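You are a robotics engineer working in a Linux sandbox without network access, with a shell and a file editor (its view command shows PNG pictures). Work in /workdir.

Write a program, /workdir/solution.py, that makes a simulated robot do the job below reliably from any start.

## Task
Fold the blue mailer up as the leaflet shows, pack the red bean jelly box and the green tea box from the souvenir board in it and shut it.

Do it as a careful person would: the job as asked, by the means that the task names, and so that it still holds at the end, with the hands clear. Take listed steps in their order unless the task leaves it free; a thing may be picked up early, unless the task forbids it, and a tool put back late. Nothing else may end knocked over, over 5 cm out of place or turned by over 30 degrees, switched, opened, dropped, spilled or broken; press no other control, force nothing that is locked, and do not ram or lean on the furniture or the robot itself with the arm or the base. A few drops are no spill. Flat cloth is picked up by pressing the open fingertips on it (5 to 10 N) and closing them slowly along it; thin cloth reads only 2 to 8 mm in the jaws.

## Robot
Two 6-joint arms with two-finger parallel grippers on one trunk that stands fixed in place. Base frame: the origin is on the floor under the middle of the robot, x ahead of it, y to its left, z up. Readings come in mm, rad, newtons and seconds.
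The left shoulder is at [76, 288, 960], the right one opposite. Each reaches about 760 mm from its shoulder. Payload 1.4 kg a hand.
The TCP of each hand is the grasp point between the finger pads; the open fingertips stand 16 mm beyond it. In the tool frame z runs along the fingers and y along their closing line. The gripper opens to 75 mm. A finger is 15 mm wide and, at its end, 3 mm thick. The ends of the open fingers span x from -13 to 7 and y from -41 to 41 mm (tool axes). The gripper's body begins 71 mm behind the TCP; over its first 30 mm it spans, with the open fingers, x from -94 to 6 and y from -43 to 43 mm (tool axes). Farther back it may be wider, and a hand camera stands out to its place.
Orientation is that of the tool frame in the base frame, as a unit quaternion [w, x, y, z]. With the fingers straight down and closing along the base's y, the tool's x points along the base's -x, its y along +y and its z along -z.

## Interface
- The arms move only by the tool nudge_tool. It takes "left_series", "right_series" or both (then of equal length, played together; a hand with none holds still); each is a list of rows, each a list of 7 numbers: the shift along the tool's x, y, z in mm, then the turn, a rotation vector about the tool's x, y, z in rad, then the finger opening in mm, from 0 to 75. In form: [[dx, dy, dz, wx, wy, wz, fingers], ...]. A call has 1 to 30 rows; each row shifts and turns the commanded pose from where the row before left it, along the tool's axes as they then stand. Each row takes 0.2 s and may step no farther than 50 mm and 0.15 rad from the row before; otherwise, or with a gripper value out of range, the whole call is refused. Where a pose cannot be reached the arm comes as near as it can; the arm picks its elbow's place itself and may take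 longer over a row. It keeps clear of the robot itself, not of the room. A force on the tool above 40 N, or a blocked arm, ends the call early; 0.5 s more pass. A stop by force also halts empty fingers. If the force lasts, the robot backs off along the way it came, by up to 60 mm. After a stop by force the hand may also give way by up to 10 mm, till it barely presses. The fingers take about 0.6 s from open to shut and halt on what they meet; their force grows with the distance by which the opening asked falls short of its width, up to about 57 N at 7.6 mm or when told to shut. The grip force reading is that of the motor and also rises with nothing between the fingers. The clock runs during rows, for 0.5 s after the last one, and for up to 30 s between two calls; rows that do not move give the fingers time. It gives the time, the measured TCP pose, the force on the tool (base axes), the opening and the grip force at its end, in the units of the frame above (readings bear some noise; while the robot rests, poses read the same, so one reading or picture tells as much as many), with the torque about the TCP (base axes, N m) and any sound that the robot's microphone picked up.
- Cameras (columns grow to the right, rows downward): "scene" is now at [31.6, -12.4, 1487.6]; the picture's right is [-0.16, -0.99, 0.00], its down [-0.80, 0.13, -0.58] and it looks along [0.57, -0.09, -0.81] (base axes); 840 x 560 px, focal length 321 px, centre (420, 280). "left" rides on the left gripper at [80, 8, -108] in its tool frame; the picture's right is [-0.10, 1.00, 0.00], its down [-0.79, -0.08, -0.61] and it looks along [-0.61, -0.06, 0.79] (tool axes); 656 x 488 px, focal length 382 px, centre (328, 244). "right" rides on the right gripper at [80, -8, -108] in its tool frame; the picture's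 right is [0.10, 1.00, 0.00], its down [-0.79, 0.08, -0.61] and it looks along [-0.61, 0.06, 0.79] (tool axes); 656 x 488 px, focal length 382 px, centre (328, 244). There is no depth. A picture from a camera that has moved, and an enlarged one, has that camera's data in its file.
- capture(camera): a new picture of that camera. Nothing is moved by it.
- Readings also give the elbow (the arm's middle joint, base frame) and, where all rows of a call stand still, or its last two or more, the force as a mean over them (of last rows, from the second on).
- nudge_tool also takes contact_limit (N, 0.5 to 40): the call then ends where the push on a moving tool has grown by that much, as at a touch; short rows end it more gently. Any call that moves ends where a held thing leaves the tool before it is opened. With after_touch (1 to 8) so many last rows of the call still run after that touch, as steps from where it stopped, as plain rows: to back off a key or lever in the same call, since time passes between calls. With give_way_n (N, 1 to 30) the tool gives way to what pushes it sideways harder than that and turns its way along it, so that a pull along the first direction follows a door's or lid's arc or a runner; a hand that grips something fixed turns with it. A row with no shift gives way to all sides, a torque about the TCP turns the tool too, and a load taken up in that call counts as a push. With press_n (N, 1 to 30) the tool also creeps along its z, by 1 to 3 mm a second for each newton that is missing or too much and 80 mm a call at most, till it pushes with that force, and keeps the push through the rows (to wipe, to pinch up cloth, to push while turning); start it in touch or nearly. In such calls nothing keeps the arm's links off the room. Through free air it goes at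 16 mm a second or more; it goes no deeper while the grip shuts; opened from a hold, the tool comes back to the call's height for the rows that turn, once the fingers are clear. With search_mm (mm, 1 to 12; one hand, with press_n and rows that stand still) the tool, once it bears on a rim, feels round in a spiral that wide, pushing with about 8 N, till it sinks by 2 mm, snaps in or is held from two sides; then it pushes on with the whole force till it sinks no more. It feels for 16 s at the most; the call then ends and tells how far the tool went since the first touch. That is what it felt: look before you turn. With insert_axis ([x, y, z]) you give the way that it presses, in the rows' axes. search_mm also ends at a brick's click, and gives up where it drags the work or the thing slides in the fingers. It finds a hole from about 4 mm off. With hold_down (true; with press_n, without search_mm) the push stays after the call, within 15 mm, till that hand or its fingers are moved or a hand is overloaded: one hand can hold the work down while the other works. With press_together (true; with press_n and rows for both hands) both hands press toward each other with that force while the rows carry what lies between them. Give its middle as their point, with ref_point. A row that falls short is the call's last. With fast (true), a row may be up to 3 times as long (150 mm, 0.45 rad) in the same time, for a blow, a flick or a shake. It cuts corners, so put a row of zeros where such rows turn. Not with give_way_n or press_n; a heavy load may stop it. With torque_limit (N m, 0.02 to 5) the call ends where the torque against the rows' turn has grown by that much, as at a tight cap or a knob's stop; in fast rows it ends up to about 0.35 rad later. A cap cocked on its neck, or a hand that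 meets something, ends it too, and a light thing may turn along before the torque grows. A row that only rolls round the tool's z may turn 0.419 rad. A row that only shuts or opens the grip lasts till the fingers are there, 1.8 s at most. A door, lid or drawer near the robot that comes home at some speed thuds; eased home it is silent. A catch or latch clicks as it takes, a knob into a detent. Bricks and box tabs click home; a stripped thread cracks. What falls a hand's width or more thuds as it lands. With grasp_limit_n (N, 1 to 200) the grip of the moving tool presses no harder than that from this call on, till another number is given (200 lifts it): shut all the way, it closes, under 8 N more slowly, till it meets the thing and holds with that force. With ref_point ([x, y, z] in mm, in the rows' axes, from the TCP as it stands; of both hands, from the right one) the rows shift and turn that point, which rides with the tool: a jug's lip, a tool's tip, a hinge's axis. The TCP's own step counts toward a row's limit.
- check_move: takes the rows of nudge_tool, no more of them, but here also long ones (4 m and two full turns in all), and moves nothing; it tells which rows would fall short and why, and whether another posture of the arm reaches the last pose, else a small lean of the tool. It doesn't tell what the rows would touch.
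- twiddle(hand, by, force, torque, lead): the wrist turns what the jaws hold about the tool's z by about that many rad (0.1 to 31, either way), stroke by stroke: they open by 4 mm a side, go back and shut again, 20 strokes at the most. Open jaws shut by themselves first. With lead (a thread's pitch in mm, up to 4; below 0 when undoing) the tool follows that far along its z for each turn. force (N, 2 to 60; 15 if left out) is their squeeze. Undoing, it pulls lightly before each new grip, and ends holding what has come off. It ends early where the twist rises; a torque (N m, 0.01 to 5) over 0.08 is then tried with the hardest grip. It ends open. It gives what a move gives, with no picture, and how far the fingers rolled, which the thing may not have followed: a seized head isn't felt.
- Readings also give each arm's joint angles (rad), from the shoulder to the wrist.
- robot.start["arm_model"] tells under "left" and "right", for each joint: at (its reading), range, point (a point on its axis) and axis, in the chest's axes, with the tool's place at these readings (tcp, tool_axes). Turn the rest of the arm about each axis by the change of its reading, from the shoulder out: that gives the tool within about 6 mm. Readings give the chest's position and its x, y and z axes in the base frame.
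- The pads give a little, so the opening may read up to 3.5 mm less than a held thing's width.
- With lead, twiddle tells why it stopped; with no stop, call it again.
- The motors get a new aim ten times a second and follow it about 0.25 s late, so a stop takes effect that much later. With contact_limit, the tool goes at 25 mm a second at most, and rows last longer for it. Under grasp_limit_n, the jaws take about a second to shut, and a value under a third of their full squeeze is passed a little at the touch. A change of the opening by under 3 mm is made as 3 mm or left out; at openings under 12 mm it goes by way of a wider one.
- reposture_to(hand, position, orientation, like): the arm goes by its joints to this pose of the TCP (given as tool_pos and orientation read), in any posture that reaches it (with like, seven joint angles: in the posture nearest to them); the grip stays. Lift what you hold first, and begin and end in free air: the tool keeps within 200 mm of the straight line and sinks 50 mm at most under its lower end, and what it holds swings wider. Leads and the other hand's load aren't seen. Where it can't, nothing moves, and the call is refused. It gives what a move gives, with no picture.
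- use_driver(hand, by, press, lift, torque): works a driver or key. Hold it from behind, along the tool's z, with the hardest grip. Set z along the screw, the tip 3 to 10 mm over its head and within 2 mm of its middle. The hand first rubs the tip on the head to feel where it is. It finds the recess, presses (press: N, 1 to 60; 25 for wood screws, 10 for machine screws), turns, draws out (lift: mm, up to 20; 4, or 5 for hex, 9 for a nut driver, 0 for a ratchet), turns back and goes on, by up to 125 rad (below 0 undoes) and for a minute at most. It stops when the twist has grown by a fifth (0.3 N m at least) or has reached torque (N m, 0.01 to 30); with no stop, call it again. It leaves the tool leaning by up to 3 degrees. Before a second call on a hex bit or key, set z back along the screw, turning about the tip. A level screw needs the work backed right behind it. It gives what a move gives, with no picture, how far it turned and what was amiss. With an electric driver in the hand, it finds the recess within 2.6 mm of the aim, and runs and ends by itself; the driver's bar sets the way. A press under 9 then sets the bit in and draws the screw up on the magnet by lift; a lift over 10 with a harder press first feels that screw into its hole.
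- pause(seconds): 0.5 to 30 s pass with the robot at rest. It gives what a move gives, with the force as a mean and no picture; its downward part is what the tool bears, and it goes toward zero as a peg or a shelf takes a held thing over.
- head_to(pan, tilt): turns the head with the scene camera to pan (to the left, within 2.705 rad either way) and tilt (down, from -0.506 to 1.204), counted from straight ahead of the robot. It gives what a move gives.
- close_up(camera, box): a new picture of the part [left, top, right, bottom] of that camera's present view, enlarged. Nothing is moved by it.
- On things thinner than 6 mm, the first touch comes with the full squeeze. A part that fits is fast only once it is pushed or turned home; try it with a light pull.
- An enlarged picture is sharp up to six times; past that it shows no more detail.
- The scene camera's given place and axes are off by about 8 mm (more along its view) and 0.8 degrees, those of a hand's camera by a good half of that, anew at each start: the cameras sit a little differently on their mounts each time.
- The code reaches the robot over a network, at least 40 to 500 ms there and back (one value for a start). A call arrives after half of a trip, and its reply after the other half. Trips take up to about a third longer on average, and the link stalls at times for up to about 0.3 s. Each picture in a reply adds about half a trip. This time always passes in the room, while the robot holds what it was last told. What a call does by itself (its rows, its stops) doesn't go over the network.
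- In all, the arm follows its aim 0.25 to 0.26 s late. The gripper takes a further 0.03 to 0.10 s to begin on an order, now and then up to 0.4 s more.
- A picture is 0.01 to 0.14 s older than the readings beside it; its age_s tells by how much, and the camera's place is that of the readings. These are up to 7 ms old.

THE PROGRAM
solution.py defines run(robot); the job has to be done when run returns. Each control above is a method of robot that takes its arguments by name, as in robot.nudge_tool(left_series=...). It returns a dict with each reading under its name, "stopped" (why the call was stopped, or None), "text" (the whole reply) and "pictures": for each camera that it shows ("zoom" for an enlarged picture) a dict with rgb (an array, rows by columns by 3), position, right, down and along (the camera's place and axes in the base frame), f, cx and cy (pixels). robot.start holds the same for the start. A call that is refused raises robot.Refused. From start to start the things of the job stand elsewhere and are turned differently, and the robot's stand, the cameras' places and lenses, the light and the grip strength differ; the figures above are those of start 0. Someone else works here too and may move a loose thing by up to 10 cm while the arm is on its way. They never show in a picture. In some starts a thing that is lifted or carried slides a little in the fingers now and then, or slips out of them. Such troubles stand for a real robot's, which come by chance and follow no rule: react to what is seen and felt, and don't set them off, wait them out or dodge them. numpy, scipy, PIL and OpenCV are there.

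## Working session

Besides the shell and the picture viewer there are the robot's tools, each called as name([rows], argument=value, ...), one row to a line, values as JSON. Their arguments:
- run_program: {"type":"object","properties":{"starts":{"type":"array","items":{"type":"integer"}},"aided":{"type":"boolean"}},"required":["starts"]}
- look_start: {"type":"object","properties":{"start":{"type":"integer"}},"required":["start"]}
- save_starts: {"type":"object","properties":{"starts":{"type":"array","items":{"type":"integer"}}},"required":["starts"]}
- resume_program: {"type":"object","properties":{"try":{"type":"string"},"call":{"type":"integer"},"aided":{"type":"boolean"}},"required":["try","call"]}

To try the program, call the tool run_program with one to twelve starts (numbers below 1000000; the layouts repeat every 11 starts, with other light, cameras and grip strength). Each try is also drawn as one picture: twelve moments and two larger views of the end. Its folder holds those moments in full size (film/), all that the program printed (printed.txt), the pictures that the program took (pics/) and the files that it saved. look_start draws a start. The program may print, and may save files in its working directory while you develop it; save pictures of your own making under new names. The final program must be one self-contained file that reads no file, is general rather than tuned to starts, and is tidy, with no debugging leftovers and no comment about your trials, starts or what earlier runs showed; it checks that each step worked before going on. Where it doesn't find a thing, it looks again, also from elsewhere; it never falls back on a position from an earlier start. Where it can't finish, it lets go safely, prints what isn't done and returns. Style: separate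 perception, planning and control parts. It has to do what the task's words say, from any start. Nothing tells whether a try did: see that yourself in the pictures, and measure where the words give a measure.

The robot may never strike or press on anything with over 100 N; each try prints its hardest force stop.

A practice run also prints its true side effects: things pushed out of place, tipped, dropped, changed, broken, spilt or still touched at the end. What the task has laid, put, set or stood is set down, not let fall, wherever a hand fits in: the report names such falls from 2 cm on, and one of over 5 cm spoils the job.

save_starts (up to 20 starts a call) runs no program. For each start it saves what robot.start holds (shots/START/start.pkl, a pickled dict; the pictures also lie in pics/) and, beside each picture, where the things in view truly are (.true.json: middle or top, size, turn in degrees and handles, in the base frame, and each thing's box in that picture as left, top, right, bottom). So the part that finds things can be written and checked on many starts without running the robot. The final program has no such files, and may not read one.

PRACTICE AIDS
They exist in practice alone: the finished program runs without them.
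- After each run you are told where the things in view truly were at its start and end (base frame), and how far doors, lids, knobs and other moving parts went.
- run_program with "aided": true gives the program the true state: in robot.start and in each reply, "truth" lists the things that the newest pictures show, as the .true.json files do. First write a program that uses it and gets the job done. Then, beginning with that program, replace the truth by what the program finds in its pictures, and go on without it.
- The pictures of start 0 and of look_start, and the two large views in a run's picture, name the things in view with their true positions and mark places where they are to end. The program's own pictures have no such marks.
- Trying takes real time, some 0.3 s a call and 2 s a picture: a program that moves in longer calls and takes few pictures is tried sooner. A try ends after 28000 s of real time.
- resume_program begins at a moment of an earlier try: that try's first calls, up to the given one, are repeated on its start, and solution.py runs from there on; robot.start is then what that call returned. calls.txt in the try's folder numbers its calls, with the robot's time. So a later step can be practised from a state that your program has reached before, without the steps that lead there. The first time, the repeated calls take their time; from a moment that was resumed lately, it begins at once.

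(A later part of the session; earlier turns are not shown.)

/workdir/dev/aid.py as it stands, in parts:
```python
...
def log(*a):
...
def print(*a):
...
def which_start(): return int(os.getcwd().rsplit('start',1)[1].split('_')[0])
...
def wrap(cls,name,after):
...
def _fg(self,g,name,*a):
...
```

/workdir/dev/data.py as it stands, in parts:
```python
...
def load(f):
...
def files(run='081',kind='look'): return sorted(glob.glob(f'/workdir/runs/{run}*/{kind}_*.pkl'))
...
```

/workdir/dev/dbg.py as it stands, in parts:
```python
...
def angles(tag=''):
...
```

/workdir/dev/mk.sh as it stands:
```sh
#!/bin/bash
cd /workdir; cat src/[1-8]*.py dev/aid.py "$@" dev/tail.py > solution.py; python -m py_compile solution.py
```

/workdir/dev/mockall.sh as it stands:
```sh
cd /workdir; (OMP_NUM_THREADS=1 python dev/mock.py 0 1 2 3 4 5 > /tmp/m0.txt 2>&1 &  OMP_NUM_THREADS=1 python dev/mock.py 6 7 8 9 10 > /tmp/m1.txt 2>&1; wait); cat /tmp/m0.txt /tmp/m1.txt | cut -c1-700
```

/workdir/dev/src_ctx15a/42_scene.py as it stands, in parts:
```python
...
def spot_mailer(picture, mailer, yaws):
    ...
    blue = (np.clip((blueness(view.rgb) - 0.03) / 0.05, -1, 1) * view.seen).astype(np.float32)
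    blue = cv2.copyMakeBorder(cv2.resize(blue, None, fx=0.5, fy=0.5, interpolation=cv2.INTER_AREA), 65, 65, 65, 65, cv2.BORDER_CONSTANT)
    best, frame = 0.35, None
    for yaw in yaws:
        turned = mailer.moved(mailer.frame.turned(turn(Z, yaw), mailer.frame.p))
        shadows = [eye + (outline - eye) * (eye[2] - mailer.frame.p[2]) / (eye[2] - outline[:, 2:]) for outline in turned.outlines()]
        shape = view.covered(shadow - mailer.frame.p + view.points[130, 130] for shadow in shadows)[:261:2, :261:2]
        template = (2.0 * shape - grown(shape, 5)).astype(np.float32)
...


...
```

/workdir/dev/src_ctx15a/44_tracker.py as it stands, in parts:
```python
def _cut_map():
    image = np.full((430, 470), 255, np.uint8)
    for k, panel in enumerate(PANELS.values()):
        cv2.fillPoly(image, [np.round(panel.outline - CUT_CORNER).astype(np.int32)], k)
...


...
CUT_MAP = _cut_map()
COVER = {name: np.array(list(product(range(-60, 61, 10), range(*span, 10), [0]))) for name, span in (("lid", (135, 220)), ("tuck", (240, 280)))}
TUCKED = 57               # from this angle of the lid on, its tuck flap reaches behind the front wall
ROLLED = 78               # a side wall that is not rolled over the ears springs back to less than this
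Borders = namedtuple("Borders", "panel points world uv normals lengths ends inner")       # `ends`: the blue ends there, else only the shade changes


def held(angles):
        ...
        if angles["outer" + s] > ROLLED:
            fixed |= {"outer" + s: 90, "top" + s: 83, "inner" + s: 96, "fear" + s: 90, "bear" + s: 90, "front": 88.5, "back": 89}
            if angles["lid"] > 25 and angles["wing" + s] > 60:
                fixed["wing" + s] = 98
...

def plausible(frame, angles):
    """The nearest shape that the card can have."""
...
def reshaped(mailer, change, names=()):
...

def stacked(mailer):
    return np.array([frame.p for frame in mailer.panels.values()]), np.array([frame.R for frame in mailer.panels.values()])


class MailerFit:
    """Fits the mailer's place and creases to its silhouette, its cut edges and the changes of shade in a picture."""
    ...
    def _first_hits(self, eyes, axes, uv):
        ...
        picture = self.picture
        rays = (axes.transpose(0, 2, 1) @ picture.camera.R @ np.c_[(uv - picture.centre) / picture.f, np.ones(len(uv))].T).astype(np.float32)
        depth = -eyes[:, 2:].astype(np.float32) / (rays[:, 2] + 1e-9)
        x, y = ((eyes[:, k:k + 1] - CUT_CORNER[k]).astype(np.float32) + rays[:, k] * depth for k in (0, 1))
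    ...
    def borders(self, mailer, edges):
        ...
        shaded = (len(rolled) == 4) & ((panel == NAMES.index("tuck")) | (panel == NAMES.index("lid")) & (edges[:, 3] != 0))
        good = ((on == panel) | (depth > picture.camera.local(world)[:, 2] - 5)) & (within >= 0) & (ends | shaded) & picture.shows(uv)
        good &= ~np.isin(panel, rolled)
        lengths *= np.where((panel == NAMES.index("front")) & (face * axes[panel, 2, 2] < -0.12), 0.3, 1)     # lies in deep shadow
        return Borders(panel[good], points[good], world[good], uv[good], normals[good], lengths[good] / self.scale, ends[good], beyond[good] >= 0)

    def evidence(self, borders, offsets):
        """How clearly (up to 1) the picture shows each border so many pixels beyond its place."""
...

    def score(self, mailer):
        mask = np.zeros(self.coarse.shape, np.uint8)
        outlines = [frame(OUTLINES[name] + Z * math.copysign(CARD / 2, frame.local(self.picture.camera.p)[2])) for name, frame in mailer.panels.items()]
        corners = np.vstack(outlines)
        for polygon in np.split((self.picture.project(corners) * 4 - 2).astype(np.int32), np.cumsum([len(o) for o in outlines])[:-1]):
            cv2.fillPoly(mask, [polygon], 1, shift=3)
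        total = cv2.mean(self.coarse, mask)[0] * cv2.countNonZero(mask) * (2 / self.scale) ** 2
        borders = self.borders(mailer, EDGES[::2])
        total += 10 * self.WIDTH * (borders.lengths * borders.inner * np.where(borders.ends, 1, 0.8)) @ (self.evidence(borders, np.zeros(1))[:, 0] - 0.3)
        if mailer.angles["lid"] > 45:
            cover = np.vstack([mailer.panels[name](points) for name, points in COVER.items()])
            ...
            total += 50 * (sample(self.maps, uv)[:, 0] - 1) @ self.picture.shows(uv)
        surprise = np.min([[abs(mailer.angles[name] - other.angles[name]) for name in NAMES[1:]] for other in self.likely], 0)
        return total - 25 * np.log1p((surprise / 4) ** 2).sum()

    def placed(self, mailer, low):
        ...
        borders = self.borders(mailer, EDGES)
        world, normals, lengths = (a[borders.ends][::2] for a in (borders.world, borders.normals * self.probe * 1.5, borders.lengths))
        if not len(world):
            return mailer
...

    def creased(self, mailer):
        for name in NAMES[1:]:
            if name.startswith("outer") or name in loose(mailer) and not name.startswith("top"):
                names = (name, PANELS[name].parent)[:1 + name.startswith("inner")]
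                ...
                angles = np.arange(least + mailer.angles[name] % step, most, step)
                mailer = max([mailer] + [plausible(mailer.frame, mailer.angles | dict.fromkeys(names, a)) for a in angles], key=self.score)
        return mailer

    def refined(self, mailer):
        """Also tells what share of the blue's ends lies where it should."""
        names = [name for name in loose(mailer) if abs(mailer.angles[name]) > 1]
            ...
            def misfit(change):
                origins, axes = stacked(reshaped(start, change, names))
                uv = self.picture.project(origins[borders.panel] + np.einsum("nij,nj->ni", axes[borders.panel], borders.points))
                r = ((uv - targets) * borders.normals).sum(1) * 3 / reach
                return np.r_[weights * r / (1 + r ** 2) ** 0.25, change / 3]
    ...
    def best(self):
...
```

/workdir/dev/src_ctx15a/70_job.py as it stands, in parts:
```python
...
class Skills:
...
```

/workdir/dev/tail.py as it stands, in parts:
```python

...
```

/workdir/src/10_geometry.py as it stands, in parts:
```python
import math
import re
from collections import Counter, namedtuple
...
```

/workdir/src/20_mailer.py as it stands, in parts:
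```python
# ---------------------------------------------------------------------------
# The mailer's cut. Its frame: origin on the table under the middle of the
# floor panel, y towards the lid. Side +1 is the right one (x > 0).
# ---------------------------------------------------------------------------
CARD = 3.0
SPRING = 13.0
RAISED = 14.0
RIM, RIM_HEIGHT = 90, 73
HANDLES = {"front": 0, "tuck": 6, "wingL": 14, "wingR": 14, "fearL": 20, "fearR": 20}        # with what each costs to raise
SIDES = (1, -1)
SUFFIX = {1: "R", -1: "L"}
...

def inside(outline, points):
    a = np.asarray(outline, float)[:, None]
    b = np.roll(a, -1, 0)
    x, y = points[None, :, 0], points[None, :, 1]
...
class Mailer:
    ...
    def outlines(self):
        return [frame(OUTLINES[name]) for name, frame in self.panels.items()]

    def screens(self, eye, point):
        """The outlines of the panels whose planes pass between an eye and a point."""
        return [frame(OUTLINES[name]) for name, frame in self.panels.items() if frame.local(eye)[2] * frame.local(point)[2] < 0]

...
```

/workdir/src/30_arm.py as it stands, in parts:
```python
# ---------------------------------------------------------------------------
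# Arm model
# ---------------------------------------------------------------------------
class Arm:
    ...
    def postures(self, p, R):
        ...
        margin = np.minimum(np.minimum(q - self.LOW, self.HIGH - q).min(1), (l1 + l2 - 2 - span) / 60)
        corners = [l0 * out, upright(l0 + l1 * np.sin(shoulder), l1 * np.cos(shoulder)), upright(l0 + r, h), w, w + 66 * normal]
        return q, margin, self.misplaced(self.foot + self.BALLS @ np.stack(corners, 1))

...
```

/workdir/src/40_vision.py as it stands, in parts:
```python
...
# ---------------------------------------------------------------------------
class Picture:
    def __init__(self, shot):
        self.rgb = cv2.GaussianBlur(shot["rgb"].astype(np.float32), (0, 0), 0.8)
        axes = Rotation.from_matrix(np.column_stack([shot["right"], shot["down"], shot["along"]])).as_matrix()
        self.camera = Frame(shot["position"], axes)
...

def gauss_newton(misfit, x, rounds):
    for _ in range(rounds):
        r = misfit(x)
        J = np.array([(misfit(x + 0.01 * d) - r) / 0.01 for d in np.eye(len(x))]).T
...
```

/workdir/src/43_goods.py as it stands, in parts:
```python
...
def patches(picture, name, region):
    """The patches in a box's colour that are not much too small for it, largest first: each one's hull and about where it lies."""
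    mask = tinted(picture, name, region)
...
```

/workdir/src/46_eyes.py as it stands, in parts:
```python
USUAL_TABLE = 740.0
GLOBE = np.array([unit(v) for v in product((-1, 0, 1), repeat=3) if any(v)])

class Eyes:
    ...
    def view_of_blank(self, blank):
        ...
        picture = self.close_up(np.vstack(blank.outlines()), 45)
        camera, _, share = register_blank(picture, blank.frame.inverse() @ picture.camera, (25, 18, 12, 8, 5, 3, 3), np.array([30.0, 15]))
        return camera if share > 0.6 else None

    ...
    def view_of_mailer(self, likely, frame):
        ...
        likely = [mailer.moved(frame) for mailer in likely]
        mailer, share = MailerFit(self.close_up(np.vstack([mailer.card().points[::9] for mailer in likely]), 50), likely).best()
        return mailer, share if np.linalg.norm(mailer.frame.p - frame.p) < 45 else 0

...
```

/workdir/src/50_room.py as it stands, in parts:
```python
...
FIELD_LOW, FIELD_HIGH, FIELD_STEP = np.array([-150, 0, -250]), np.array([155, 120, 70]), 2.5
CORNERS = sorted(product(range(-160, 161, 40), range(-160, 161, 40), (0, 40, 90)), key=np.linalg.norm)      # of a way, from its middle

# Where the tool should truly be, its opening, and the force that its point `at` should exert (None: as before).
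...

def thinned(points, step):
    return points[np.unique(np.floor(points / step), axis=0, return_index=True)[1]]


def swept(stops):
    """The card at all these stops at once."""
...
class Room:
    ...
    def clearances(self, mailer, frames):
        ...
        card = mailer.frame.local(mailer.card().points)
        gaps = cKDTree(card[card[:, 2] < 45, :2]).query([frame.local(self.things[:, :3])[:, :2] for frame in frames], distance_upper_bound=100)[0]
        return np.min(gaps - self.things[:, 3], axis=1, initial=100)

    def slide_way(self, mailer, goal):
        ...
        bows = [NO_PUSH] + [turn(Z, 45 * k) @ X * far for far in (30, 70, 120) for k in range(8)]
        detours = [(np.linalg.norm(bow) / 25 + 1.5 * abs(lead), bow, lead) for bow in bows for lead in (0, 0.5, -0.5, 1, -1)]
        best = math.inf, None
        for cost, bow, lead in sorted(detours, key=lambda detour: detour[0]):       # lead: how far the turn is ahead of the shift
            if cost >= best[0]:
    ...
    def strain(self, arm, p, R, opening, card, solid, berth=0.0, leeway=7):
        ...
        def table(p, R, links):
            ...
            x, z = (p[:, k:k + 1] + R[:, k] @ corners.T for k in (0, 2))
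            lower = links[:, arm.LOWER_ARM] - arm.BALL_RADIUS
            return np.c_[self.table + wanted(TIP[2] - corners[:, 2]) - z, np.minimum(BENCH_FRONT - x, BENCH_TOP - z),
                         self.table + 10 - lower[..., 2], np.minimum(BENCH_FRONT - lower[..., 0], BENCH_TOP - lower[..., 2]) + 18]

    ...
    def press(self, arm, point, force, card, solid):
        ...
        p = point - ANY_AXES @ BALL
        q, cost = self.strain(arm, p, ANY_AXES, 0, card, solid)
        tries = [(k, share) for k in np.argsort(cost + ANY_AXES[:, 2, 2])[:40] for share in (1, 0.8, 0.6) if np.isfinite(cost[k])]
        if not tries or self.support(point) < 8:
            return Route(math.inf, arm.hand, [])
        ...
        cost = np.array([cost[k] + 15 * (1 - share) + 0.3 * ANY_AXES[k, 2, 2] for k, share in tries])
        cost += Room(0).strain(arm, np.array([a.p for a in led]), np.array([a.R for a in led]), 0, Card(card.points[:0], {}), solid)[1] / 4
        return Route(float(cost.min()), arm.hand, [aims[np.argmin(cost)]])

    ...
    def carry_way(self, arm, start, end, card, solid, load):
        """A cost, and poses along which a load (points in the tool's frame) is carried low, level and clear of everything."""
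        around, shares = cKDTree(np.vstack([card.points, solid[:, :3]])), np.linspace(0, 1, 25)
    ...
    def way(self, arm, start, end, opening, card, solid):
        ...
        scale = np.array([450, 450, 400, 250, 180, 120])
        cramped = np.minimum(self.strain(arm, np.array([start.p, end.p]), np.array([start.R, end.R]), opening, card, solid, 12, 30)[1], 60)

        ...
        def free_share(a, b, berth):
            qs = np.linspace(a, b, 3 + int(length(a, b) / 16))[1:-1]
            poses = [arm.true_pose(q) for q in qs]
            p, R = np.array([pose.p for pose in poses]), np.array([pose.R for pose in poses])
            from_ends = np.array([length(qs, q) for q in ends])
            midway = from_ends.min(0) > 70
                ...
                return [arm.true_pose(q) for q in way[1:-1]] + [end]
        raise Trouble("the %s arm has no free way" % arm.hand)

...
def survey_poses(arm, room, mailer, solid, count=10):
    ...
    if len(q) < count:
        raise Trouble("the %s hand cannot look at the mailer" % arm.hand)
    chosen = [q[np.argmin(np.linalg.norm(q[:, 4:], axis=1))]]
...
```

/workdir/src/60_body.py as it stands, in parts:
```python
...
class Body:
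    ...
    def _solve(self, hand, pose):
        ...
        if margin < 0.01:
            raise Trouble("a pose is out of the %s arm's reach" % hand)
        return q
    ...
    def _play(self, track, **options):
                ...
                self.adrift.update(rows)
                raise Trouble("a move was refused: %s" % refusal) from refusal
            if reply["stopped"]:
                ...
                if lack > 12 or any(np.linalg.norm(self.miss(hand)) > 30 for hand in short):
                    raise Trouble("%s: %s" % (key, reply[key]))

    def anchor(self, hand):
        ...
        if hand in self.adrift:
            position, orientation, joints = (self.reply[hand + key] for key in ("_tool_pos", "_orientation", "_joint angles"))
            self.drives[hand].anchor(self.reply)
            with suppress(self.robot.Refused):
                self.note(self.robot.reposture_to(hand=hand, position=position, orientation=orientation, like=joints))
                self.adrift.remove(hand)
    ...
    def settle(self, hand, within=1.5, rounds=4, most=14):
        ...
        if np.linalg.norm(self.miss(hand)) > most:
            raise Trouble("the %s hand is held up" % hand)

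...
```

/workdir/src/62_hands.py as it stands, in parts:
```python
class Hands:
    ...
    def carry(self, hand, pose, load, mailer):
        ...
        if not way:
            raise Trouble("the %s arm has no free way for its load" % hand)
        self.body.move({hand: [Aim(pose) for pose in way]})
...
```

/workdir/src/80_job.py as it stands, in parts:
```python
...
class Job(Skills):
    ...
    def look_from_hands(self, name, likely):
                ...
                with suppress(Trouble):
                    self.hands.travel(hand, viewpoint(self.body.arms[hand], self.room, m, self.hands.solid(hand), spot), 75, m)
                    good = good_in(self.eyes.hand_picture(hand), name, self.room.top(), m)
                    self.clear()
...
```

```bash
cd /workdir && python - <<'E'
from dev.sub import sub,cut
sub('src/10_geometry.py',('import math\n','''"""Folds the blue mailer up, packs the red bean jelly box and the green tea box in it, and shuts it.

The arms and the scene camera are first calibrated on the flat blank. From then on the robot looks at the mailer,
does the first thing that is not yet as the leaflet shows, and looks again: front and back wall up, ears in, side
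walls up and rolled until they click, boxes in, the lid's wings and tuck flap in, lid shut.

Parts: geometry, models of the mailer and the arms, perception, planning, control, and the job.
"""
import math
'''))
sub('src/20_mailer.py',('''# The mailer's cut. Its frame: origin on the table under the middle of the
# floor panel, y towards the lid. Side +1 is the right one (x > 0).''','''# Model of the mailer. Its frame: origin on the table under the middle of the
# floor panel, y towards the lid. Side +1 is the right one (x > 0).
# Panels: floor, front, back, lid, tuck (flap), and on each side fear and bear
# (front and back ear), outer, top and inner (the side wall) and the lid's wing.'''),
('''CARD = 3.0
SPRING = 13.0
RAISED = 14.0
RIM, RIM_HEIGHT = 90, 73
HANDLES = {"front": 0, "tuck": 6, "wingL": 14, "wingR": 14, "fearL": 20, "fearR": 20}        # with what each costs to raise
''','''CARD = 3.0                  # its thickness
SPRING = 13.0               # how far a crease bends before it gives way
RAISED = 14.0               # beyond this angle a flap can be pinched
RIM, RIM_HEIGHT = 90, 73    # where a fingertip rests on a rolled side wall
# The flaps by which the mailer can be slid, with what each costs to raise.
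HANDLES = {"front": 0, "tuck": 6, "wingL": 14, "wingR": 14, "fearL": 20, "fearR": 20}
'''),
('''def inside(outline, points):
''','''def inside(outline, points):
    """Which of the points lie inside an outline, seen along z."""
'''),
('''        return [frame(OUTLINES[name]) for name, frame in self.panels.items() if frame.local(eye)''','''        return [frame(OUTLINES[name]) for name, frame in self.panels.items()
                if frame.local(eye)'''))
sub('src/30_arm.py',('# Arm model','# Model of the arms'),
('''np.cos(shoulder)), upright(l0 + r, h), w, w + 66 * normal]''','''np.cos(shoulder)), upright(l0 + r, h),
                   w, w + 66 * normal]'''))
sub('src/40_vision.py',('''class Picture:
''','''class Picture:
    """A picture with its camera, and a mask of the pixels that are not to be trusted."""

'''),('''def gauss_newton(misfit, x, rounds):
''','''def gauss_newton(misfit, x, rounds):
    """The x near the given one for which the misfits are least."""
'''))
sub('src/42_scene.py',('''    blue = cv2.copyMakeBorder(cv2.resize(blue, None, fx=0.5, fy=0.5, interpolation=cv2.INTER_AREA), 65, 65, 65, 65, cv2.BORDER_CONSTANT)
''','''    blue = np.pad(cv2.resize(blue, None, fx=0.5, fy=0.5, interpolation=cv2.INTER_AREA), 65)
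'''),(''' / (eye[2] - outline[:, 2:]) for outline''',''' / (eye[2] - outline[:, 2:])
                   for outline'''))
sub('src/43_goods.py',("The patches in a box's colour that are not much too small for it, largest first: each one's hull and about where it lies.","The patches in a box's colour that are not much too small for it: each one's hull and about where it lies."))
sub('src/44_tracker.py',
('''def _cut_map():
''','''def _cut_map():
    """The flat blank, a pixel to the millimetre, with each panel's number."""
'''),
('''[0]))) for name, span''','''[0])))
         for name, span'''),
('''Borders = namedtuple("Borders", "panel points world uv normals lengths ends inner")       # `ends`: the blue ends there, else only the shade changes
''','''# At a border that `ends`, the blue ends; at the others only its shade changes. An `inner` one has card behind it.
Borders = namedtuple("Borders", "panel points world uv normals lengths ends inner")
'''),
(''' "bear" + s: 90, "front": 88.5, "back": 89}''',''' "bear" + s: 90,
                      "front": 88.5, "back": 89}'''),
('''        rays = (axes.transpose(0, 2, 1) @ picture.camera.R @ np.c_[(uv - picture.centre) / picture.f, np.ones(len(uv))].T).astype(np.float32)
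''','''        rays = np.c_[(uv - picture.centre) / picture.f, np.ones(len(uv))]
        rays = (axes.transpose(0, 2, 1) @ picture.camera.R @ rays.T).astype(np.float32)
'''),
('''        good = ((on == panel) | (depth > picture.camera.local(world)[:, 2] - 5)) & (within >= 0) & (ends | shaded) & picture.shows(uv)
        good &= ~np.isin(panel, rolled)
        lengths *= np.where((panel == NAMES.index("front")) & (face * axes[panel, 2, 2] < -0.12), 0.3, 1)     # lies in deep shadow
        return Borders(panel[good], points[good], world[good], uv[good], normals[good], lengths[good] / self.scale, ends[good], beyond[good] >= 0)
''','''        good = ((on == panel) | (depth > picture.camera.local(world)[:, 2] - 5)) & (within >= 0)
        good &= (ends | shaded) & picture.shows(uv) & ~np.isin(panel, rolled)
        in_shadow = (panel == NAMES.index("front")) & (face * axes[panel, 2, 2] < -0.12)
        lengths = lengths * np.where(in_shadow, 0.3, 1) / self.scale
        return Borders(*(part[good] for part in (panel, points, world, uv, normals, lengths, ends, beyond >= 0)))
'''),
('''    def score(self, mailer):
        mask = np.zeros(self.coarse.shape, np.uint8)
        outlines = [frame(OUTLINES[name] + Z * math.copysign(CARD / 2, frame.local(self.picture.camera.p)[2])) for name, frame in mailer.panels.items()]
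        corners = np.vstack(outlines)
        for polygon in np.split((self.picture.project(corners) * 4 - 2).astype(np.int32), np.cumsum([len(o) for o in outlines])[:-1]):
''','''    def score(self, mailer):
        """How well a shape fits the picture, less a charge for creases that are not as expected."""
        mask = np.zeros(self.coarse.shape, np.uint8)
        outlines = [frame(OUTLINES[name] + Z * math.copysign(CARD / 2, frame.local(self.picture.camera.p)[2]))
                    for name, frame in mailer.panels.items()]
        corners = (self.picture.project(np.vstack(outlines)) * 4 - 2).astype(np.int32)
        for polygon in np.split(corners, np.cumsum([len(outline) for outline in outlines])[:-1]):
'''),
('''        total += 10 * self.WIDTH * (borders.lengths * borders.inner * np.where(borders.ends, 1, 0.8)) @ (self.evidence(borders, np.zeros(1))[:, 0] - 0.3)
''','''        weights = borders.lengths * borders.inner * np.where(borders.ends, 1, 0.8)
        total += 10 * self.WIDTH * weights @ (self.evidence(borders, np.zeros(1))[:, 0] - 0.3)
'''),
('''        surprise = np.min([[abs(mailer.angles[name] - other.angles[name]) for name in NAMES[1:]] for other in self.likely], 0)
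        return total - 25 * np.log1p((surprise / 4) ** 2).sum()''','''        surprises = [[abs(mailer.angles[name] - other.angles[name]) for name in NAMES[1:]] for other in self.likely]
        return total - 25 * np.log1p((np.min(surprises, 0) / 4) ** 2).sum()'''),
('''        world, normals, lengths = (a[borders.ends][::2] for a in (borders.world, borders.normals * self.probe * 1.5, borders.lengths))
''','''        world, normals, lengths = (part[borders.ends][::2]
                                   for part in (borders.world, borders.normals * self.probe * 1.5, borders.lengths))
'''),
('''    def creased(self, mailer):
''','''    def creased(self, mailer):
        """Tries each loose crease at all angles, from the floor outwards."""
'''),
('''                mailer = max([mailer] + [plausible(mailer.frame, mailer.angles | dict.fromkeys(names, a)) for a in angles], key=self.score)
''','''                shapes = [plausible(mailer.frame, mailer.angles | dict.fromkeys(names, angle)) for angle in angles]
                mailer = max([mailer] + shapes, key=self.score)
'''),
('''"""Also tells what share of the blue's ends lies where it should."""''','''"""Draws the shape onto the borders near it; also tells what share of the blue's ends lies where it should."""'''),
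('''                uv = self.picture.project(origins[borders.panel] + np.einsum("nij,nj->ni", axes[borders.panel], borders.points))
                r = ((uv - targets)''','''                world = origins[borders.panel] + np.einsum("nij,nj->ni", axes[borders.panel], borders.points)
                r = ((self.picture.project(world) - targets)'''))
sub('src/46_eyes.py',('USUAL_TABLE = 740.0\n','USUAL_TABLE = 740.0         # a first guess at the height of a table, until the blank has been seen on it\n'),
(''' @ picture.camera, (25, 18, 12, 8, 5, 3, 3), np.array([30.0, 15]))''',''' @ picture.camera,
                                          (25, 18, 12, 8, 5, 3, 3), np.array([30.0, 15]))'''),
('''        mailer, share = MailerFit(self.close_up(np.vstack([mailer.card().points[::9] for mailer in likely]), 50), likely).best()
''','''        picture = self.close_up(np.vstack([mailer.card().points[::9] for mailer in likely]), 50)
        mailer, share = MailerFit(picture, likely).best()
'''))
sub('src/50_room.py',
('''CORNERS = sorted(product(range(-160, 161, 40), range(-160, 161, 40), (0, 40, 90)), key=np.linalg.norm)      # of a way, from its middle
''','''# Where the way of a load may have its corner, from the middle of the straight way.
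CORNERS = sorted(product(range(-160, 161, 40), range(-160, 161, 40), (0, 40, 90)), key=np.linalg.norm)
'''),
('''        gaps = cKDTree(card[card[:, 2] < 45, :2]).query([frame.local(self.things[:, :3])[:, :2] for frame in frames], distance_upper_bound=100)[0]
''','''        things = [frame.local(self.things[:, :3])[:, :2] for frame in frames]
        gaps = cKDTree(card[card[:, 2] < 45, :2]).query(things, distance_upper_bound=100)[0]
'''),
('''        detours = [(np.linalg.norm(bow) / 25 + 1.5 * abs(lead), bow, lead) for bow in bows for lead in (0, 0.5, -0.5, 1, -1)]
''','''        leads = (0, 0.5, -0.5, 1, -1)           # how far the turn is ahead of the shift
        detours = [(np.linalg.norm(bow) / 25 + 1.5 * abs(lead), bow, lead) for bow in bows for lead in leads]
'''),(''':       # lead: how far the turn is ahead of the shift''',':'),
('''            lower = links[:, arm.LOWER_ARM] - arm.BALL_RADIUS
''','''            arm_x, _, arm_z = (links[:, arm.LOWER_ARM] - arm.BALL_RADIUS).transpose(2, 0, 1)
'''),('''self.table + 10 - lower[..., 2], np.minimum(BENCH_FRONT - lower[..., 0], BENCH_TOP - lower[..., 2]) + 18]''','''self.table + 10 - arm_z, np.minimum(BENCH_FRONT - arm_x, BENCH_TOP - arm_z) + 18]'''),
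('''        q, cost = self.strain(arm, p, ANY_AXES, 0, card, solid)
        tries = [(k, share) for k in np.argsort(cost + ANY_AXES[:, 2, 2])[:40] for share in (1, 0.8, 0.6) if np.isfinite(cost[k])]
''','''        _, cost = self.strain(arm, p, ANY_AXES, 0, card, solid)
        steepest = np.argsort(cost + ANY_AXES[:, 2, 2])[:40]
        tries = [(k, share) for k in steepest for share in (1, 0.8, 0.6) if np.isfinite(cost[k])]
'''),
('''        cost += Room(0).strain(arm, np.array([a.p for a in led]), np.array([a.R for a in led]), 0, Card(card.points[:0], {}), solid)[1] / 4
''','''        cost += Room(0).strain(arm, *stacked(led), 0, Card(card.points[:0], {}), solid)[1] / 4
'''),
("A cost, and poses along which a load (points in the tool's frame) is carried low, level and clear of everything.","A cost, and poses along which a load (points in the tool's frame) is carried low, level and clear."),
('''np.array([start.p, end.p]), np.array([start.R, end.R]), opening''','''*stacked([start, end]), opening'''),
('''            poses = [arm.true_pose(q) for q in qs]
            p, R = np.array([pose.p for pose in poses]), np.array([pose.R for pose in poses])
''','''            p, R = stacked([arm.true_pose(q) for q in qs])
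'''),
('"the %s arm has no free way" % arm.hand','f"the {arm.hand} arm has no free way"'),
('"the %s hand cannot look at the mailer" % arm.hand','f"the {arm.hand} hand cannot look at the mailer"'),
('''def thinned(points, step):
    return points[np.unique(np.floor(points / step), axis=0, return_index=True)[1]]


''',''))
sub('src/44_tracker.py',('''def stacked(mailer):
    return np.array([frame.p for frame in mailer.panels.values()]), np.array([frame.R for frame in mailer.panels.values()])


''',''),('stacked(mailer)','stacked(mailer.panels.values())'),('stacked(reshaped(start, change, names))','stacked(reshaped(start, change, names).panels.values())'))
open('src/10_geometry.py','a').write('''def stacked(frames):
    return np.array([frame.p for frame in frames]), np.array([frame.R for frame in frames])


def thinned(points, step):
    return points[np.unique(np.floor(points / step), axis=0, return_index=True)[1]]


''')
sub('src/60_body.py',('''"a pose is out of the %s arm's reach" % hand''','''f"a pose is out of the {hand} arm's reach"'''),
('"a move was refused: %s" % refusal','f"a move was refused: {refusal}"'),('"%s: %s" % (key, reply[key])','f"{key}: {reply[key]}"'),
('"the %s hand is held up" % hand','f"the {hand} hand is held up"'),
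('''            position, orientation, joints = (self.reply[hand + key] for key in ("_tool_pos", "_orientation", "_joint angles"))
''','''            place, axes, joints = (self.reply[hand + key] for key in ("_tool_pos", "_orientation", "_joint angles"))
'''),('position=position, orientation=orientation','position=place, orientation=axes'))
sub('src/62_hands.py',('"the %s arm has no free way for its load" % hand','f"the {hand} arm has no free way for its load"'))
sub('src/80_job.py',('''                    self.hands.travel(hand, viewpoint(self.body.arms[hand], self.room, m, self.hands.solid(hand), spot), 75, m)
''','''                    pose = viewpoint(self.body.arms[hand], self.room, m, self.hands.solid(hand), spot)
                    self.hands.travel(hand, pose, 75, m)
'''))
E
cat > dev/lint.py <<'E'
import ast,re,glob,collections,builtins,symtable
s=''.join(open(f).read() for f in sorted(glob.glob('/workdir/src/[1-8]*.py'))); t=ast.parse(s)
loads=collections.Counter(n.id for n in ast.walk(t) if isinstance(n,ast.Name) and isinstance(n.ctx,ast.Load))
attrs=collections.Counter(n.attr for n in ast.walk(t) if isinstance(n,ast.Attribute) and isinstance(n.ctx,ast.Load))
top=set()
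for n in t.body:
    names=[n.name] if isinstance(n,(ast.FunctionDef,ast.ClassDef)) else [x.id for x in ast.walk(n) if isinstance(x,ast.Name) and isinstance(x.ctx,ast.Store)] if isinstance(n,ast.Assign) else [a.asname or a.name for a in getattr(n,'names',[])]
    for x in names:
        if not loads[x]: print('unused',x)
        if x in top and len(x)>5: print('twice',x)
        top.add(x)
    if isinstance(n,ast.ClassDef):
        for m in n.body:
            if isinstance(m,ast.FunctionDef) and not attrs[m.name] and not m.name.startswith('__'): print('unused',n.name,m.name)
for n in ast.walk(t):
    if isinstance(n,ast.Attribute) and isinstance(n.ctx,ast.Store) and not attrs[n.attr]: print('unused attr',n.attr)
    if isinstance(n,ast.FunctionDef):
        L={x.id for x in ast.walk(n) if isinstance(x,ast.Name) and isinstance(x.ctx,ast.Load)}
        for x in {x.id for x in ast.walk(n) if isinstance(x,ast.Name) and isinstance(x.ctx,ast.Store)}|{a.arg for a in n.args.args}:
            if x not in L and x not in('_','self'): print('unused local',n.name,x)
def walk(st):
    for y in st.get_symbols():
        if y.is_global() and y.is_referenced() and y.get_name() not in top and not hasattr(builtins,y.get_name()): print('undefined',st.get_name(),y.get_name())
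    for c in st.get_children(): walk(c)
walk(symtable.symtable(s,'s','exec'))
for i,l in enumerate(s.splitlines()):
    if len(l)>125: print('long',i,l[:60])
print(len(s.splitlines()),'lines', len(re.findall(r'\n\n\n\n',s)),'triple blanks', re.findall(r'[^\n]\n\n?(?:def|class) \w+',s))
E
python dev/lint.py; cat dev/trk.py | head -30
```

```text
unused run
unused local hand_card links
unused local pierced links
unused local hand_solid links
undefined top self
2546 lines 0 triple blanks ['-\nclass Arm', '-\nclass Picture', ')\ndef hand_field', ')\ndef hand_skin', '-\nclass Drive', ')\nclass Skills']
exec(open('/workdir/dev/data.py').read())
from multiprocessing import Pool
def one(a):
    f,prev=a; d=load(f); t=time.process_time(); T=d['true']
    likely=[d['guess']]
    if prev: e=pickle.load(open(prev,'rb')); e=e.get('seen') or e['true']; likely.append(Mailer(Frame([*e[0][:2],d['guess'].frame.p[2]],e[1]),e[2]))
    fit=MailerFit(d['p'],likely); m,share=fit.best(); T=T.moved(Frame([*T.frame.p[:2],m.frame.p[2]],T.frame.R))
    e=np.r_[T.frame.local(m.frame.p)[:2],np.degrees(to_rotvec(m.frame.R@T.frame.R.T)[2]),[m.angles[n]-T.angles[n] for n in NAMES[1:]]]
    return dict(f=f,e=e,share=share,t=time.process_time()-t,last=d['last'],m=(m.frame.p,m.frame.R,m.angles),true=T.angles,gain=fit.score(m)-fit.score(fit.refined(T)[0]),fresh=d['fresh'])
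if __name__=='__main__':
    F=files(sys.argv[1]); A=[(f,p if os.path.dirname(p)==os.path.dirname(f) else None) for f,p in zip(F,['']+F)][::int(sys.argv[2]) if len(sys.argv)>2 else 1]
    with Pool(2) as P: R=P.map(one,A,1)
    pickle.dump(R,open('/workdir/tmp/trk.pkl','wb')); N=['x','y','yaw']+NAMES[1:]; E=np.array([r['e'] for r in R])
    print(len(R),'t',np.mean([r['t'] for r in R]),'share',np.percentile([r['share'] for r in R],[0,5,50])*100)
    print(' '.join(f'{n}:{np.median(e):.1f}/{np.percentile(abs(e),90):.1f}' for n,e in zip(N,E.T)))
    lim=np.array([2.5,2.5,1]+[15 if n[:3] in('top','inn') else 6 for n in N[3:]]); k=0
    for i,r in enumerate(R):
        if (abs(r['e'])>lim).any():
            k+=1
            if k<=30: print(i,r['f'].split('runs/')[1][:-4].replace('start','').replace('look_',''),*r['last'],f"sh{r['share']:.2f} g{r['gain']:.0f}",' '.join(f"{n}{'' if n in r['fresh'] or n in N[:3] else '?'}={r['true'].get(n,0):.0f}{e:+.0f}" for n,e,l in zip(N,r['e'],lim) if abs(e)>l))
    print('bad',k)
```

```bash
cd /workdir && cat dev/data.py | cut -c1-220 && cat > dev/cmp.py <<'E'
import glob,sys,ast
exec(open('/workdir/dev/data.py').read())
old={}
for f in sorted(glob.glob('/workdir/dev/src_ctx15a/[1-8]*.py')): exec(open(f).read(),old)
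for f in files('088')[::45]:
    d=load(f); out=[]
    for g in (old,globals()):
        m,s=g['MailerFit'](d['p'],[d['guess']]).best(); fr=g['spot_mailer'](d['p'],d['guess'],range(-60,61,3))
        out.append(np.r_[m.frame.p,list(m.angles.values()),s,fr.p if fr else np.zeros(3)])
    print(np.abs(out[0]-out[1]).max(),end=' ')
E
OMP_NUM_THREADS=1 python dev/cmp.py; bash dev/mockall.sh > /dev/null; cat /tmp/m0.txt /tmp/m1.txt > /tmp/new.txt; diff <(sed 's/ cpu [0-9]*//; s/ [0-9.]*s / /g' /tmp/base.txt) <(sed 's/ cpu [0-9]*//; s/ [0-9.]*s / /g' /tmp/new.txt) | cut -c1-400 && echo checked; python - <<'E'
import symtable
st=symtable.symtable("class A(B):\n  def f(self):\n    super().f()\n",'s','exec'); print([y.get_name() for y in st.get_symbols()])
import glob
for f in sorted(glob.glob('/workdir/src/*.py')):
    def walk(st):
        for y in st.get_symbols():
            if y.get_name()=='self' and y.is_global(): print(f,st.get_name(),st.get_lineno())
        for c in st.get_children(): walk(c)
    walk(symtable.symtable(open(f).read(),'s','exec'))
E
```

```text
exec(open('/workdir/dev/off.py').read())
import json,os,sys
def load(f):
    d=pickle.load(open(f,'rb')); c=d['pic']; D=os.path.dirname(f); kind='scene' if 'wide_' in f else d.get('cam','zoom')
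    if 'png' in c: d['raw']=cv2.imdecode(c['png'],1)
    else:
        if kind=='zoom':
            k=sum(1 for l in open(D+'/calls.txt') if 'close_up' in l and int(l.split()[0])<=d['n'])
            j=sorted(glob.glob(f'{D}/pics/*_zoom.json'),key=lambda j:int(os.path.basename(j).split('_')[0]))[k-1]
            assert abs(json.load(open(j))['f']-c['f'])<.01
        else:
            k=sum(1 for l in open(D+'/calls.txt') if 'close_up' in l and int(l.split()[0])<=d['n'])
            z=sorted(int(os.path.basename(j).split('_')[0]) for j in glob.glob(f'{D}/pics/*_zoom.json'))[k-1]; j=f'{D}/pics/{z+1:03d}_scene.json'
        d['raw']=cv2.imread(j[:-4]+'png')[...,::-1].copy()
    p=Picture(dict(rgb=d['raw'],right=c['R'][:,0],down=c['R'][:,1],along=c['R'][:,2],position=c['p'],f=c['f'],cx=c['centre'][0]+.5,cy=c['centre'][1]+.5)); p.hidden=cv2.imdecode(c['hidden'],0)
    d['p']=p; d['file']=f
    for k in('true','guess','seen'):
        if d.get(k): d[k]=Mailer(Frame(d[k][0],d[k][1]),d[k][2])
    return d
def files(run='081',kind='look'): return sorted(glob.glob(f'/workdir/runs/{run}*/{kind}_*.pkl'))
def tile(ims,cols,w=500):
    ims=[cv2.resize(np.ascontiguousarray(i),(w,w*i.shape[0]//i.shape[1]),interpolation=cv2.INTER_AREA) for i in ims]; h=max(i.shape[0] for i in ims)
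    ims=[np.pad(i,((0,h-i.shape[0]),(0,0),(0,0))) for i in ims]; ims+=[ims[0]*0]*(-len(ims)%cols)
    cv2.imwrite('/workdir/tmp/m.png',np.vstack([np.hstack(ims[i:i+cols]) for i in range(0,len(ims),cols)])[...,::-1])

def draw(im,p,m,col,k=1):
    for o in m.outlines(): cv2.polylines(im,[((p.project(o)+.5)*k*16-8).astype(np.int32)],True,col,1,cv2.LINE_AA,4)
    return im
0.0 0.0 0.0 0.0 0.0 0.0 0.0 0.0 1c1
< start 0 rai-tuck:linf (465,130,-28|48) lif-lid:l7 fol-bearL:l20 (425,125,-89|49) carry 8 z 121 gap 28 34 carry 10 z 120 gap 29 34 ok 380 calls 3d877b70
---
> start 0 rai-tuck:linf (465,130,-28|48) lif-lid:l7 fol-bearL:l20 (425,125,-89|49) carry 8 z 121 gap 28 34 carry 10 z 120 gap 29 34 ok 372 calls 2be4aa2f
4,5c4,5
< start 3 rai-tuck:linf (465,105,-28|78) fol-bearL:l13 (425,100,-96|112) carry 8 z 97 gap 25 27 carry 8 z 121 gap 29 34 ben-flap:l9 (450,70,-69|201) ok 392 calls dafa228c
< start 4 rai-tuck:linf (465,130,-28|-2) lif-lid:l7 fol-bearL:l20 (425,100,-89|95) carry 7 z 122 gap 28 35 carry 7 z 121 gap 28 30 ben-flap:l6 ok 380 calls 5b838653
---
> start 3 rai-tuck:linf (465,105,-28|78) fol-bearL:l13 (425,100,-96|112) carry 8 z 97 gap 25 27 carry 8 z 121 gap 29 34 ben-flap:l9 (450,70,-69|201) ok 384 calls 90b60567
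> start 4 rai-tuck:linf (465,130,-28|-2) lif-lid:l7 fol-bearL:l20 (425,100,-89|95) carry 7 z 122 gap 28 35 carry 7 z 121 gap 28 30 ben-flap:l6 ok 372 calls 6042d295
9c9
< start 8 rai-front:linf (480,130,-28|56) lif-lid:l7 fla-fearL:l-0 fol-bearL:l8 (425,225,-89|60) carry 7 z 119 gap 28 25 pac-box:linf (450,120,-69|82) carry 7 z 120 gap 28 36 ok 420 calls 4184b667
---
> start 8 rai-front:linf (480,130,-28|56) lif-lid:l7 fla-fearL:l-0 fol-bearL:l8 (425,225,-89|60) carry 7 z 119 gap 28 25 pac-box:linf (450,120,-69|82) carry 7 z 120 gap 28 36 ok 412 calls df9c021d
checked
['A', 'B']
/workdir/src/50_room.py top 84
```

```bash
cd /workdir && cat > dev/e45.py <<'E'
TRIES=5
DEV['marks']=False
_find=Eyes.find_good; BLIND=set()
def _blind(self,name,*a):
    job=DEV['job']; k=which_start()%3
    if name not in BLIND and len(job.latched)==2 and (k==0 and name==next(iter(job.loose)) or k==1 and job.tries[PACK+name]):
        BLIND.add(name); return None
    return _find(self,name,*a)
Eyes.find_good=_blind
def _lh(self,g,name,*a): DEV['hist'].append('H'+str(bool(g))[0]); log('HANDLOOK'); _fg(self.eyes,g,name)
wrap(Job,'look_from_hands',_lh)
E
bash dev/mk.sh dev/e45.py
```

```text
(no output)
```

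run_program(starts=[106,117,128,85,96,77,78,79,80,81,82,94], aided=true)

```text
start 106: the program ran to its end; ended at 1570 s after 810 calls; force stops 0; side effects: none; picture: runs/089_start106/film.png
truly, at the start (base frame, mm): blue mailer middle [492.0, 359.0, 741.0], turned -77.0 degrees; red bean jelly box middle [403.0, -84.0, 757.0], turned -112.0 degrees; blue mailer inside top [496.0, 360.0, 743.0], turned -77.0 degrees; green tea box middle [490.0, -119.0, 756.0], turned -112.0 degrees; blue mailer front wall middle [405.0, 339.0, 741.0], turned to 0.0 degrees (shut 90.0, open 0.0); blue mailer right front ear middle [433.0, 227.0, 741.0], turned to -0.0 degrees (shut 90.0, open 0.0); blue mailer left front ear middle [380.0, 451.0, 741.0], turned to -0.0 degrees (shut 90.0, open 0.0); blue mailer right outer wall middle [521.0, 237.0, 741.0], turned to -0.0 degrees (shut 90.0, open 0.0); blue mailer left outer wall middle [463.0, 482.0, 741.0], turned to -0.0 degrees (shut 90.0, open 0.0); blue mailer right wall top middle [529.0, 202.0, 741.0], turned to 0.0 degrees (shut 90.0, open 0.0); blue mailer left wall top middle [454.0, 517.0, 741.0], turned to 0.0 degrees (shut 90.0, open 0.0); blue mailer right inner wall middle [538.0, 168.0, 741.0], turned to 0.0 degrees (shut 90.0, open 0.0); blue mailer left inner wall middle [446.0, 551.0, 741.0], turned to 0.0 degrees (shut 90.0, open 0.0); blue mailer back wall middle [578.0, 380.0, 741.0], turned to -0.0 degrees (shut 90.0, open 0.0); blue mailer right back ear middle [604.0, 268.0, 741.0], turned to 0.0 degrees (shut 90.0, open 0.0); blue mailer left back ear middle [550.0, 492.0, 741.0], turned to 0.0 degrees (shut 90.0, open 0.0)
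truly, at the end (base frame, mm): blue mailer middle [420.0, 136.0, 741.0], turned -63.0 degrees; red bean jelly box middle [439.0, 114.0, 753.0], turned -153.0 degrees; blue mailer inside top [423.0, 137.0, 743.0], turned -63.0 degrees; green tea box middle [412.0, 161.0, 753.0], turned -152.0 degrees; blue mailer left wall top middle [378.0, 216.0, 807.0], turned to 85.6 degrees (shut 90.0, open 0.0); blue mailer left outer wall middle [377.0, 219.0, 774.0], turned to 89.6 degrees (shut 90.0, open 0.0); blue mailer left inner wall middle [380.0, 212.0, 775.0], turned to 93.7 degrees (shut 90.0, open 0.0); blue mailer left lid wing middle [385.0, 207.0, 780.0], turned to 96.0 degrees (shut 90.0, open 0.0); blue mailer left front ear middle [350.0, 201.0, 773.0], turned to 89.5 degrees (shut 90.0, open 0.0); blue mailer lid middle [420.0, 136.0, 804.0], turned to 91.4 degrees (shut 90.0, open 0.0); blue mailer back wall middle [469.0, 161.0, 774.0], turned to 91.0 degrees (shut 90.0, open 0.0); blue mailer tuck flap middle [372.0, 111.0, 773.0], turned to 88.2 degrees (shut 90.0, open 0.0); blue mailer front wall middle [369.0, 110.0, 774.0], turned to 89.4 degrees (shut 90.0, open 0.0)
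truly, parts that move: blue mailer front wall turns from 90 (shut) to 0 (open) degrees: 0 at the start, -0.3 to 138.2 on the way, 89.4 at the end; blue mailer right front ear turns from 90 (shut) to 0 (open) degrees: -0 at the start, -4.8 to 152.1 on the way, 89.5 at the end; blue mailer left front ear turns from 90 (shut) to 0 (open) degrees: -0 at the start, -5.1 to 152.2 on the way, 89.5 at the end; blue mailer right outer wall turns from 90 (shut) to 0 (open) degrees: -0 at the start, -0.1 to 90.4 on the way, 89.6 at the end; blue mailer left outer wall turns from 90 (shut) to 0 (open) degrees: -0 at the start, -4.7 to 90.4 on the way, 89.6 at the end; blue mailer right wall top turns from 90 (shut) to 0 (open) degrees: 0 at the start, -0.3 to 98.2 on the way, 81.2 at the end; blue mailer left wall top turns from 90 (shut) to 0 (open) degrees: 0 at the start, -0.1 to 98.2 on the way, 85.6 at the end; blue mailer right inner wall turns from 90 (shut) to 0 (open) degrees: 0 at the start, 0 to 111.6 on the way, 98 at the end
DONE rais-fearL ~ rais-front rais-tuck lift-lid flat-fearL rais-front fold-the fold-the ~ fold-bearL ~ fold-bearR fold-fearL fold-fearR rais-L set-back roll-L rais-R ~ roll-R pack-red HT pack-green HT fold-wingL fold-wingR bend-tuck ~ tuck-lid shut-lid The mailer is folded up, packed and shut. cpu 120 wall 2489

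start 117: the program ran to its end; ended at 1823 s after 804 calls; force stops 0; side effects: none; picture: runs/089_start117/film.png
truly, at the start (base frame, mm): blue mailer middle [492.0, 359.0, 741.0], turned -77.0 degrees; red bean jelly box middle [403.0, -84.0, 757.0], turned -112.0 degrees; blue mailer inside top [496.0, 360.0, 743.0], turned -77.0 degrees; green tea box middle [490.0, -119.0, 756.0], turned -112.0 degrees; blue mailer front wall middle [405.0, 339.0, 741.0], turned to 0.0 degrees (shut 90.0, open 0.0); blue mailer right front ear middle [433.0, 227.0, 741.0], turned to -0.0 degrees (shut 90.0, open 0.0); blue mailer left front ear middle [380.0, 451.0, 741.0], turned to -0.0 degrees (shut 90.0, open 0.0); blue mailer right outer wall middle [521.0, 237.0, 741.0], turned to -0.0 degrees (shut 90.0, open 0.0); souvenir board middle [449.0, -102.0, 745.0], turned -112.0 degrees; blue mailer right wall top middle [529.0, 202.0, 741.0], turned to 0.0 degrees (shut 90.0, open 0.0); blue mailer left outer wall middle [463.0, 482.0, 741.0], turned to -0.0 degrees (shut 90.0, open 0.0); blue mailer right inner wall middle [538.0, 168.0, 741.0], turned to 0.0 degrees (shut 90.0, open 0.0); blue mailer left wall top middle [454.0, 517.0, 741.0], turned to 0.0 degrees (shut 90.0, open 0.0); blue mailer back wall middle [578.0, 380.0, 741.0], turned to -0.0 degrees (shut 90.0, open 0.0); blue mailer left inner wall middle [446.0, 551.0, 741.0], turned to 0.0 degrees (shut 90.0, open 0.0); blue mailer right back ear middle [604.0, 268.0, 741.0], turned to 0.0 degrees (shut 90.0, open 0.0)
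truly, at the end (base frame, mm): blue mailer middle [415.0, 142.0, 741.0], turned -62.0 degrees; blue mailer inside top [419.0, 144.0, 743.0], turned -62.0 degrees; blue mailer left wall top middle [373.0, 222.0, 807.0], turned to 88.3 degrees (shut 90.0, open 0.0); blue mailer left outer wall middle [372.0, 225.0, 774.0], turned to 89.6 degrees (shut 90.0, open 0.0); blue mailer left inner wall middle [375.0, 219.0, 775.0], turned to 91.0 degrees (shut 90.0, open 0.0); blue mailer left lid wing middle [379.0, 213.0, 780.0], turned to 95.7 degrees (shut 90.0, open 0.0); blue mailer left front ear middle [345.0, 207.0, 773.0], turned to 89.5 degrees (shut 90.0, open 0.0); blue mailer lid middle [415.0, 142.0, 804.0], turned to 91.2 degrees (shut 90.0, open 0.0); blue mailer back wall middle [465.0, 168.0, 774.0], turned to 91.2 degrees (shut 90.0, open 0.0); blue mailer tuck flap middle [367.0, 117.0, 773.0], turned to 88.4 degrees (shut 90.0, open 0.0); blue mailer front wall middle [365.0, 116.0, 774.0], turned to 89.2 degrees (shut 90.0, open 0.0)
truly, parts that move: blue mailer front wall turns from 90 (shut) to 0 (open) degrees: 0 at the start, -0.4 to 139.1 on the way, 89.2 at the end; blue mailer right front ear turns from 90 (shut) to 0 (open) degrees: -0 at the start, -6.3 to 151.3 on the way, 89.5 at the end; blue mailer left front ear turns from 90 (shut) to 0 (open) degrees: -0 at the start, -6.9 to 154.8 on the way, 89.5 at the end; blue mailer right outer wall turns from 90 (shut) to 0 (open) degrees: -0 at the start, -0.1 to 90.4 on the way, 89.6 at the end; blue mailer right wall top turns from 90 (shut) to 0 (open) degrees: 0 at the start, 0 to 98.4 on the way, 80.9 at the end; blue mailer left outer wall turns from 90 (shut) to 0 (open) degrees: -0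 at the start, -4.7 to 90.4 on the way, 89.6 at the end; blue mailer right inner wall turns from 90 (shut) to 0 (open) degrees: 0 at the start, 0 to 106 on the way, 98.4 at the end; blue mailer left wall top turns from 90 (shut) to 0 (open) degrees: 0 at the start, -0.2 to 98.3 on the way, 88.3 at the end
DONE rais-fearL ~ rais-front rais-tuck lift-lid flat-fearL fold-the ! ~ fold-the ~ fold-the ~ fold-bearL ~ fold-bearR fold-fearL fold-fearR rais-L set-back roll-L rais-R ~ roll-R HT pack-red HT pack-green fold-wingL fold-wingR bend-tuck ~ tuck-lid shut-lid The mailer is folded up, packed and shut. cpu 135 wall 2821

start 128: the program ran to its end; ended at 1626 s after 837 calls; force stops 0; side effects: none; picture: runs/089_start128/film.png
truly, at the start (base frame, mm): blue mailer middle [492.0, 359.0, 741.0], turned -77.0 degrees; red bean jelly box middle [403.0, -84.0, 757.0], turned -112.0 degrees; blue mailer inside top [496.0, 360.0, 743.0], turned -77.0 degrees; green tea box middle [490.0, -119.0, 756.0], turned -112.0 degrees; blue mailer front wall middle [405.0, 339.0, 741.0], turned to 0.0 degrees (shut 90.0, open 0.0); blue mailer right front ear middle [433.0, 227.0, 741.0], turned to -0.0 degrees (shut 90.0, open 0.0); blue mailer left front ear middle [380.0, 451.0, 741.0], turned to -0.0 degrees (shut 90.0, open 0.0); blue mailer right outer wall middle [521.0, 237.0, 741.0], turned to -0.0 degrees (shut 90.0, open 0.0); blue mailer right wall top middle [529.0, 202.0, 741.0], turned to 0.0 degrees (shut 90.0, open 0.0); blue mailer left outer wall middle [463.0, 482.0, 741.0], turned to -0.0 degrees (shut 90.0, open 0.0); blue mailer right inner wall middle [538.0, 168.0, 741.0], turned to 0.0 degrees (shut 90.0, open 0.0); blue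 mailer left wall top middle [454.0, 517.0, 741.0], turned to 0.0 degrees (shut 90.0, open 0.0); blue mailer back wall middle [578.0, 380.0, 741.0], turned to -0.0 degrees (shut 90.0, open 0.0); blue mailer right back ear middle [604.0, 268.0, 741.0], turned to 0.0 degrees (shut 90.0, open 0.0); blue mailer left inner wall middle [446.0, 551.0, 741.0], turned to 0.0 degrees (shut 90.0, open 0.0); blue mailer left back ear middle [550.0, 492.0, 741.0], turned to 0.0 degrees (shut 90.0, open 0.0)
truly, at the end (base frame, mm): blue mailer middle [421.0, 146.0, 741.0], turned -63.0 degrees; green tea box middle [421.0, 178.0, 753.0], turned 33.0 degrees; blue mailer left wall top middle [380.0, 226.0, 807.0], turned to 87.3 degrees (shut 90.0, open 0.0); blue mailer left outer wall middle [378.0, 229.0, 774.0], turned to 89.6 degrees (shut 90.0, open 0.0); blue mailer left inner wall middle [381.0, 222.0, 775.0], turned to 92.1 degrees (shut 90.0, open 0.0); blue mailer left front ear middle [352.0, 211.0, 773.0], turned to 89.5 degrees (shut 90.0, open 0.0); blue mailer left lid wing middle [386.0, 216.0, 780.0], turned to 98.3 degrees (shut 90.0, open 0.0); blue mailer lid middle [422.0, 146.0, 804.0], turned to 91.4 degrees (shut 90.0, open 0.0); blue mailer back wall middle [471.0, 172.0, 774.0], turned to 91.0 degrees (shut 90.0, open 0.0); blue mailer tuck flap middle [374.0, 121.0, 773.0], turned to 88.2 degrees (shut 90.0, open 0.0); blue mailer front wall middle [371.0, 120.0, 774.0], turned to 89.3 degrees (shut 90.0, open 0.0)
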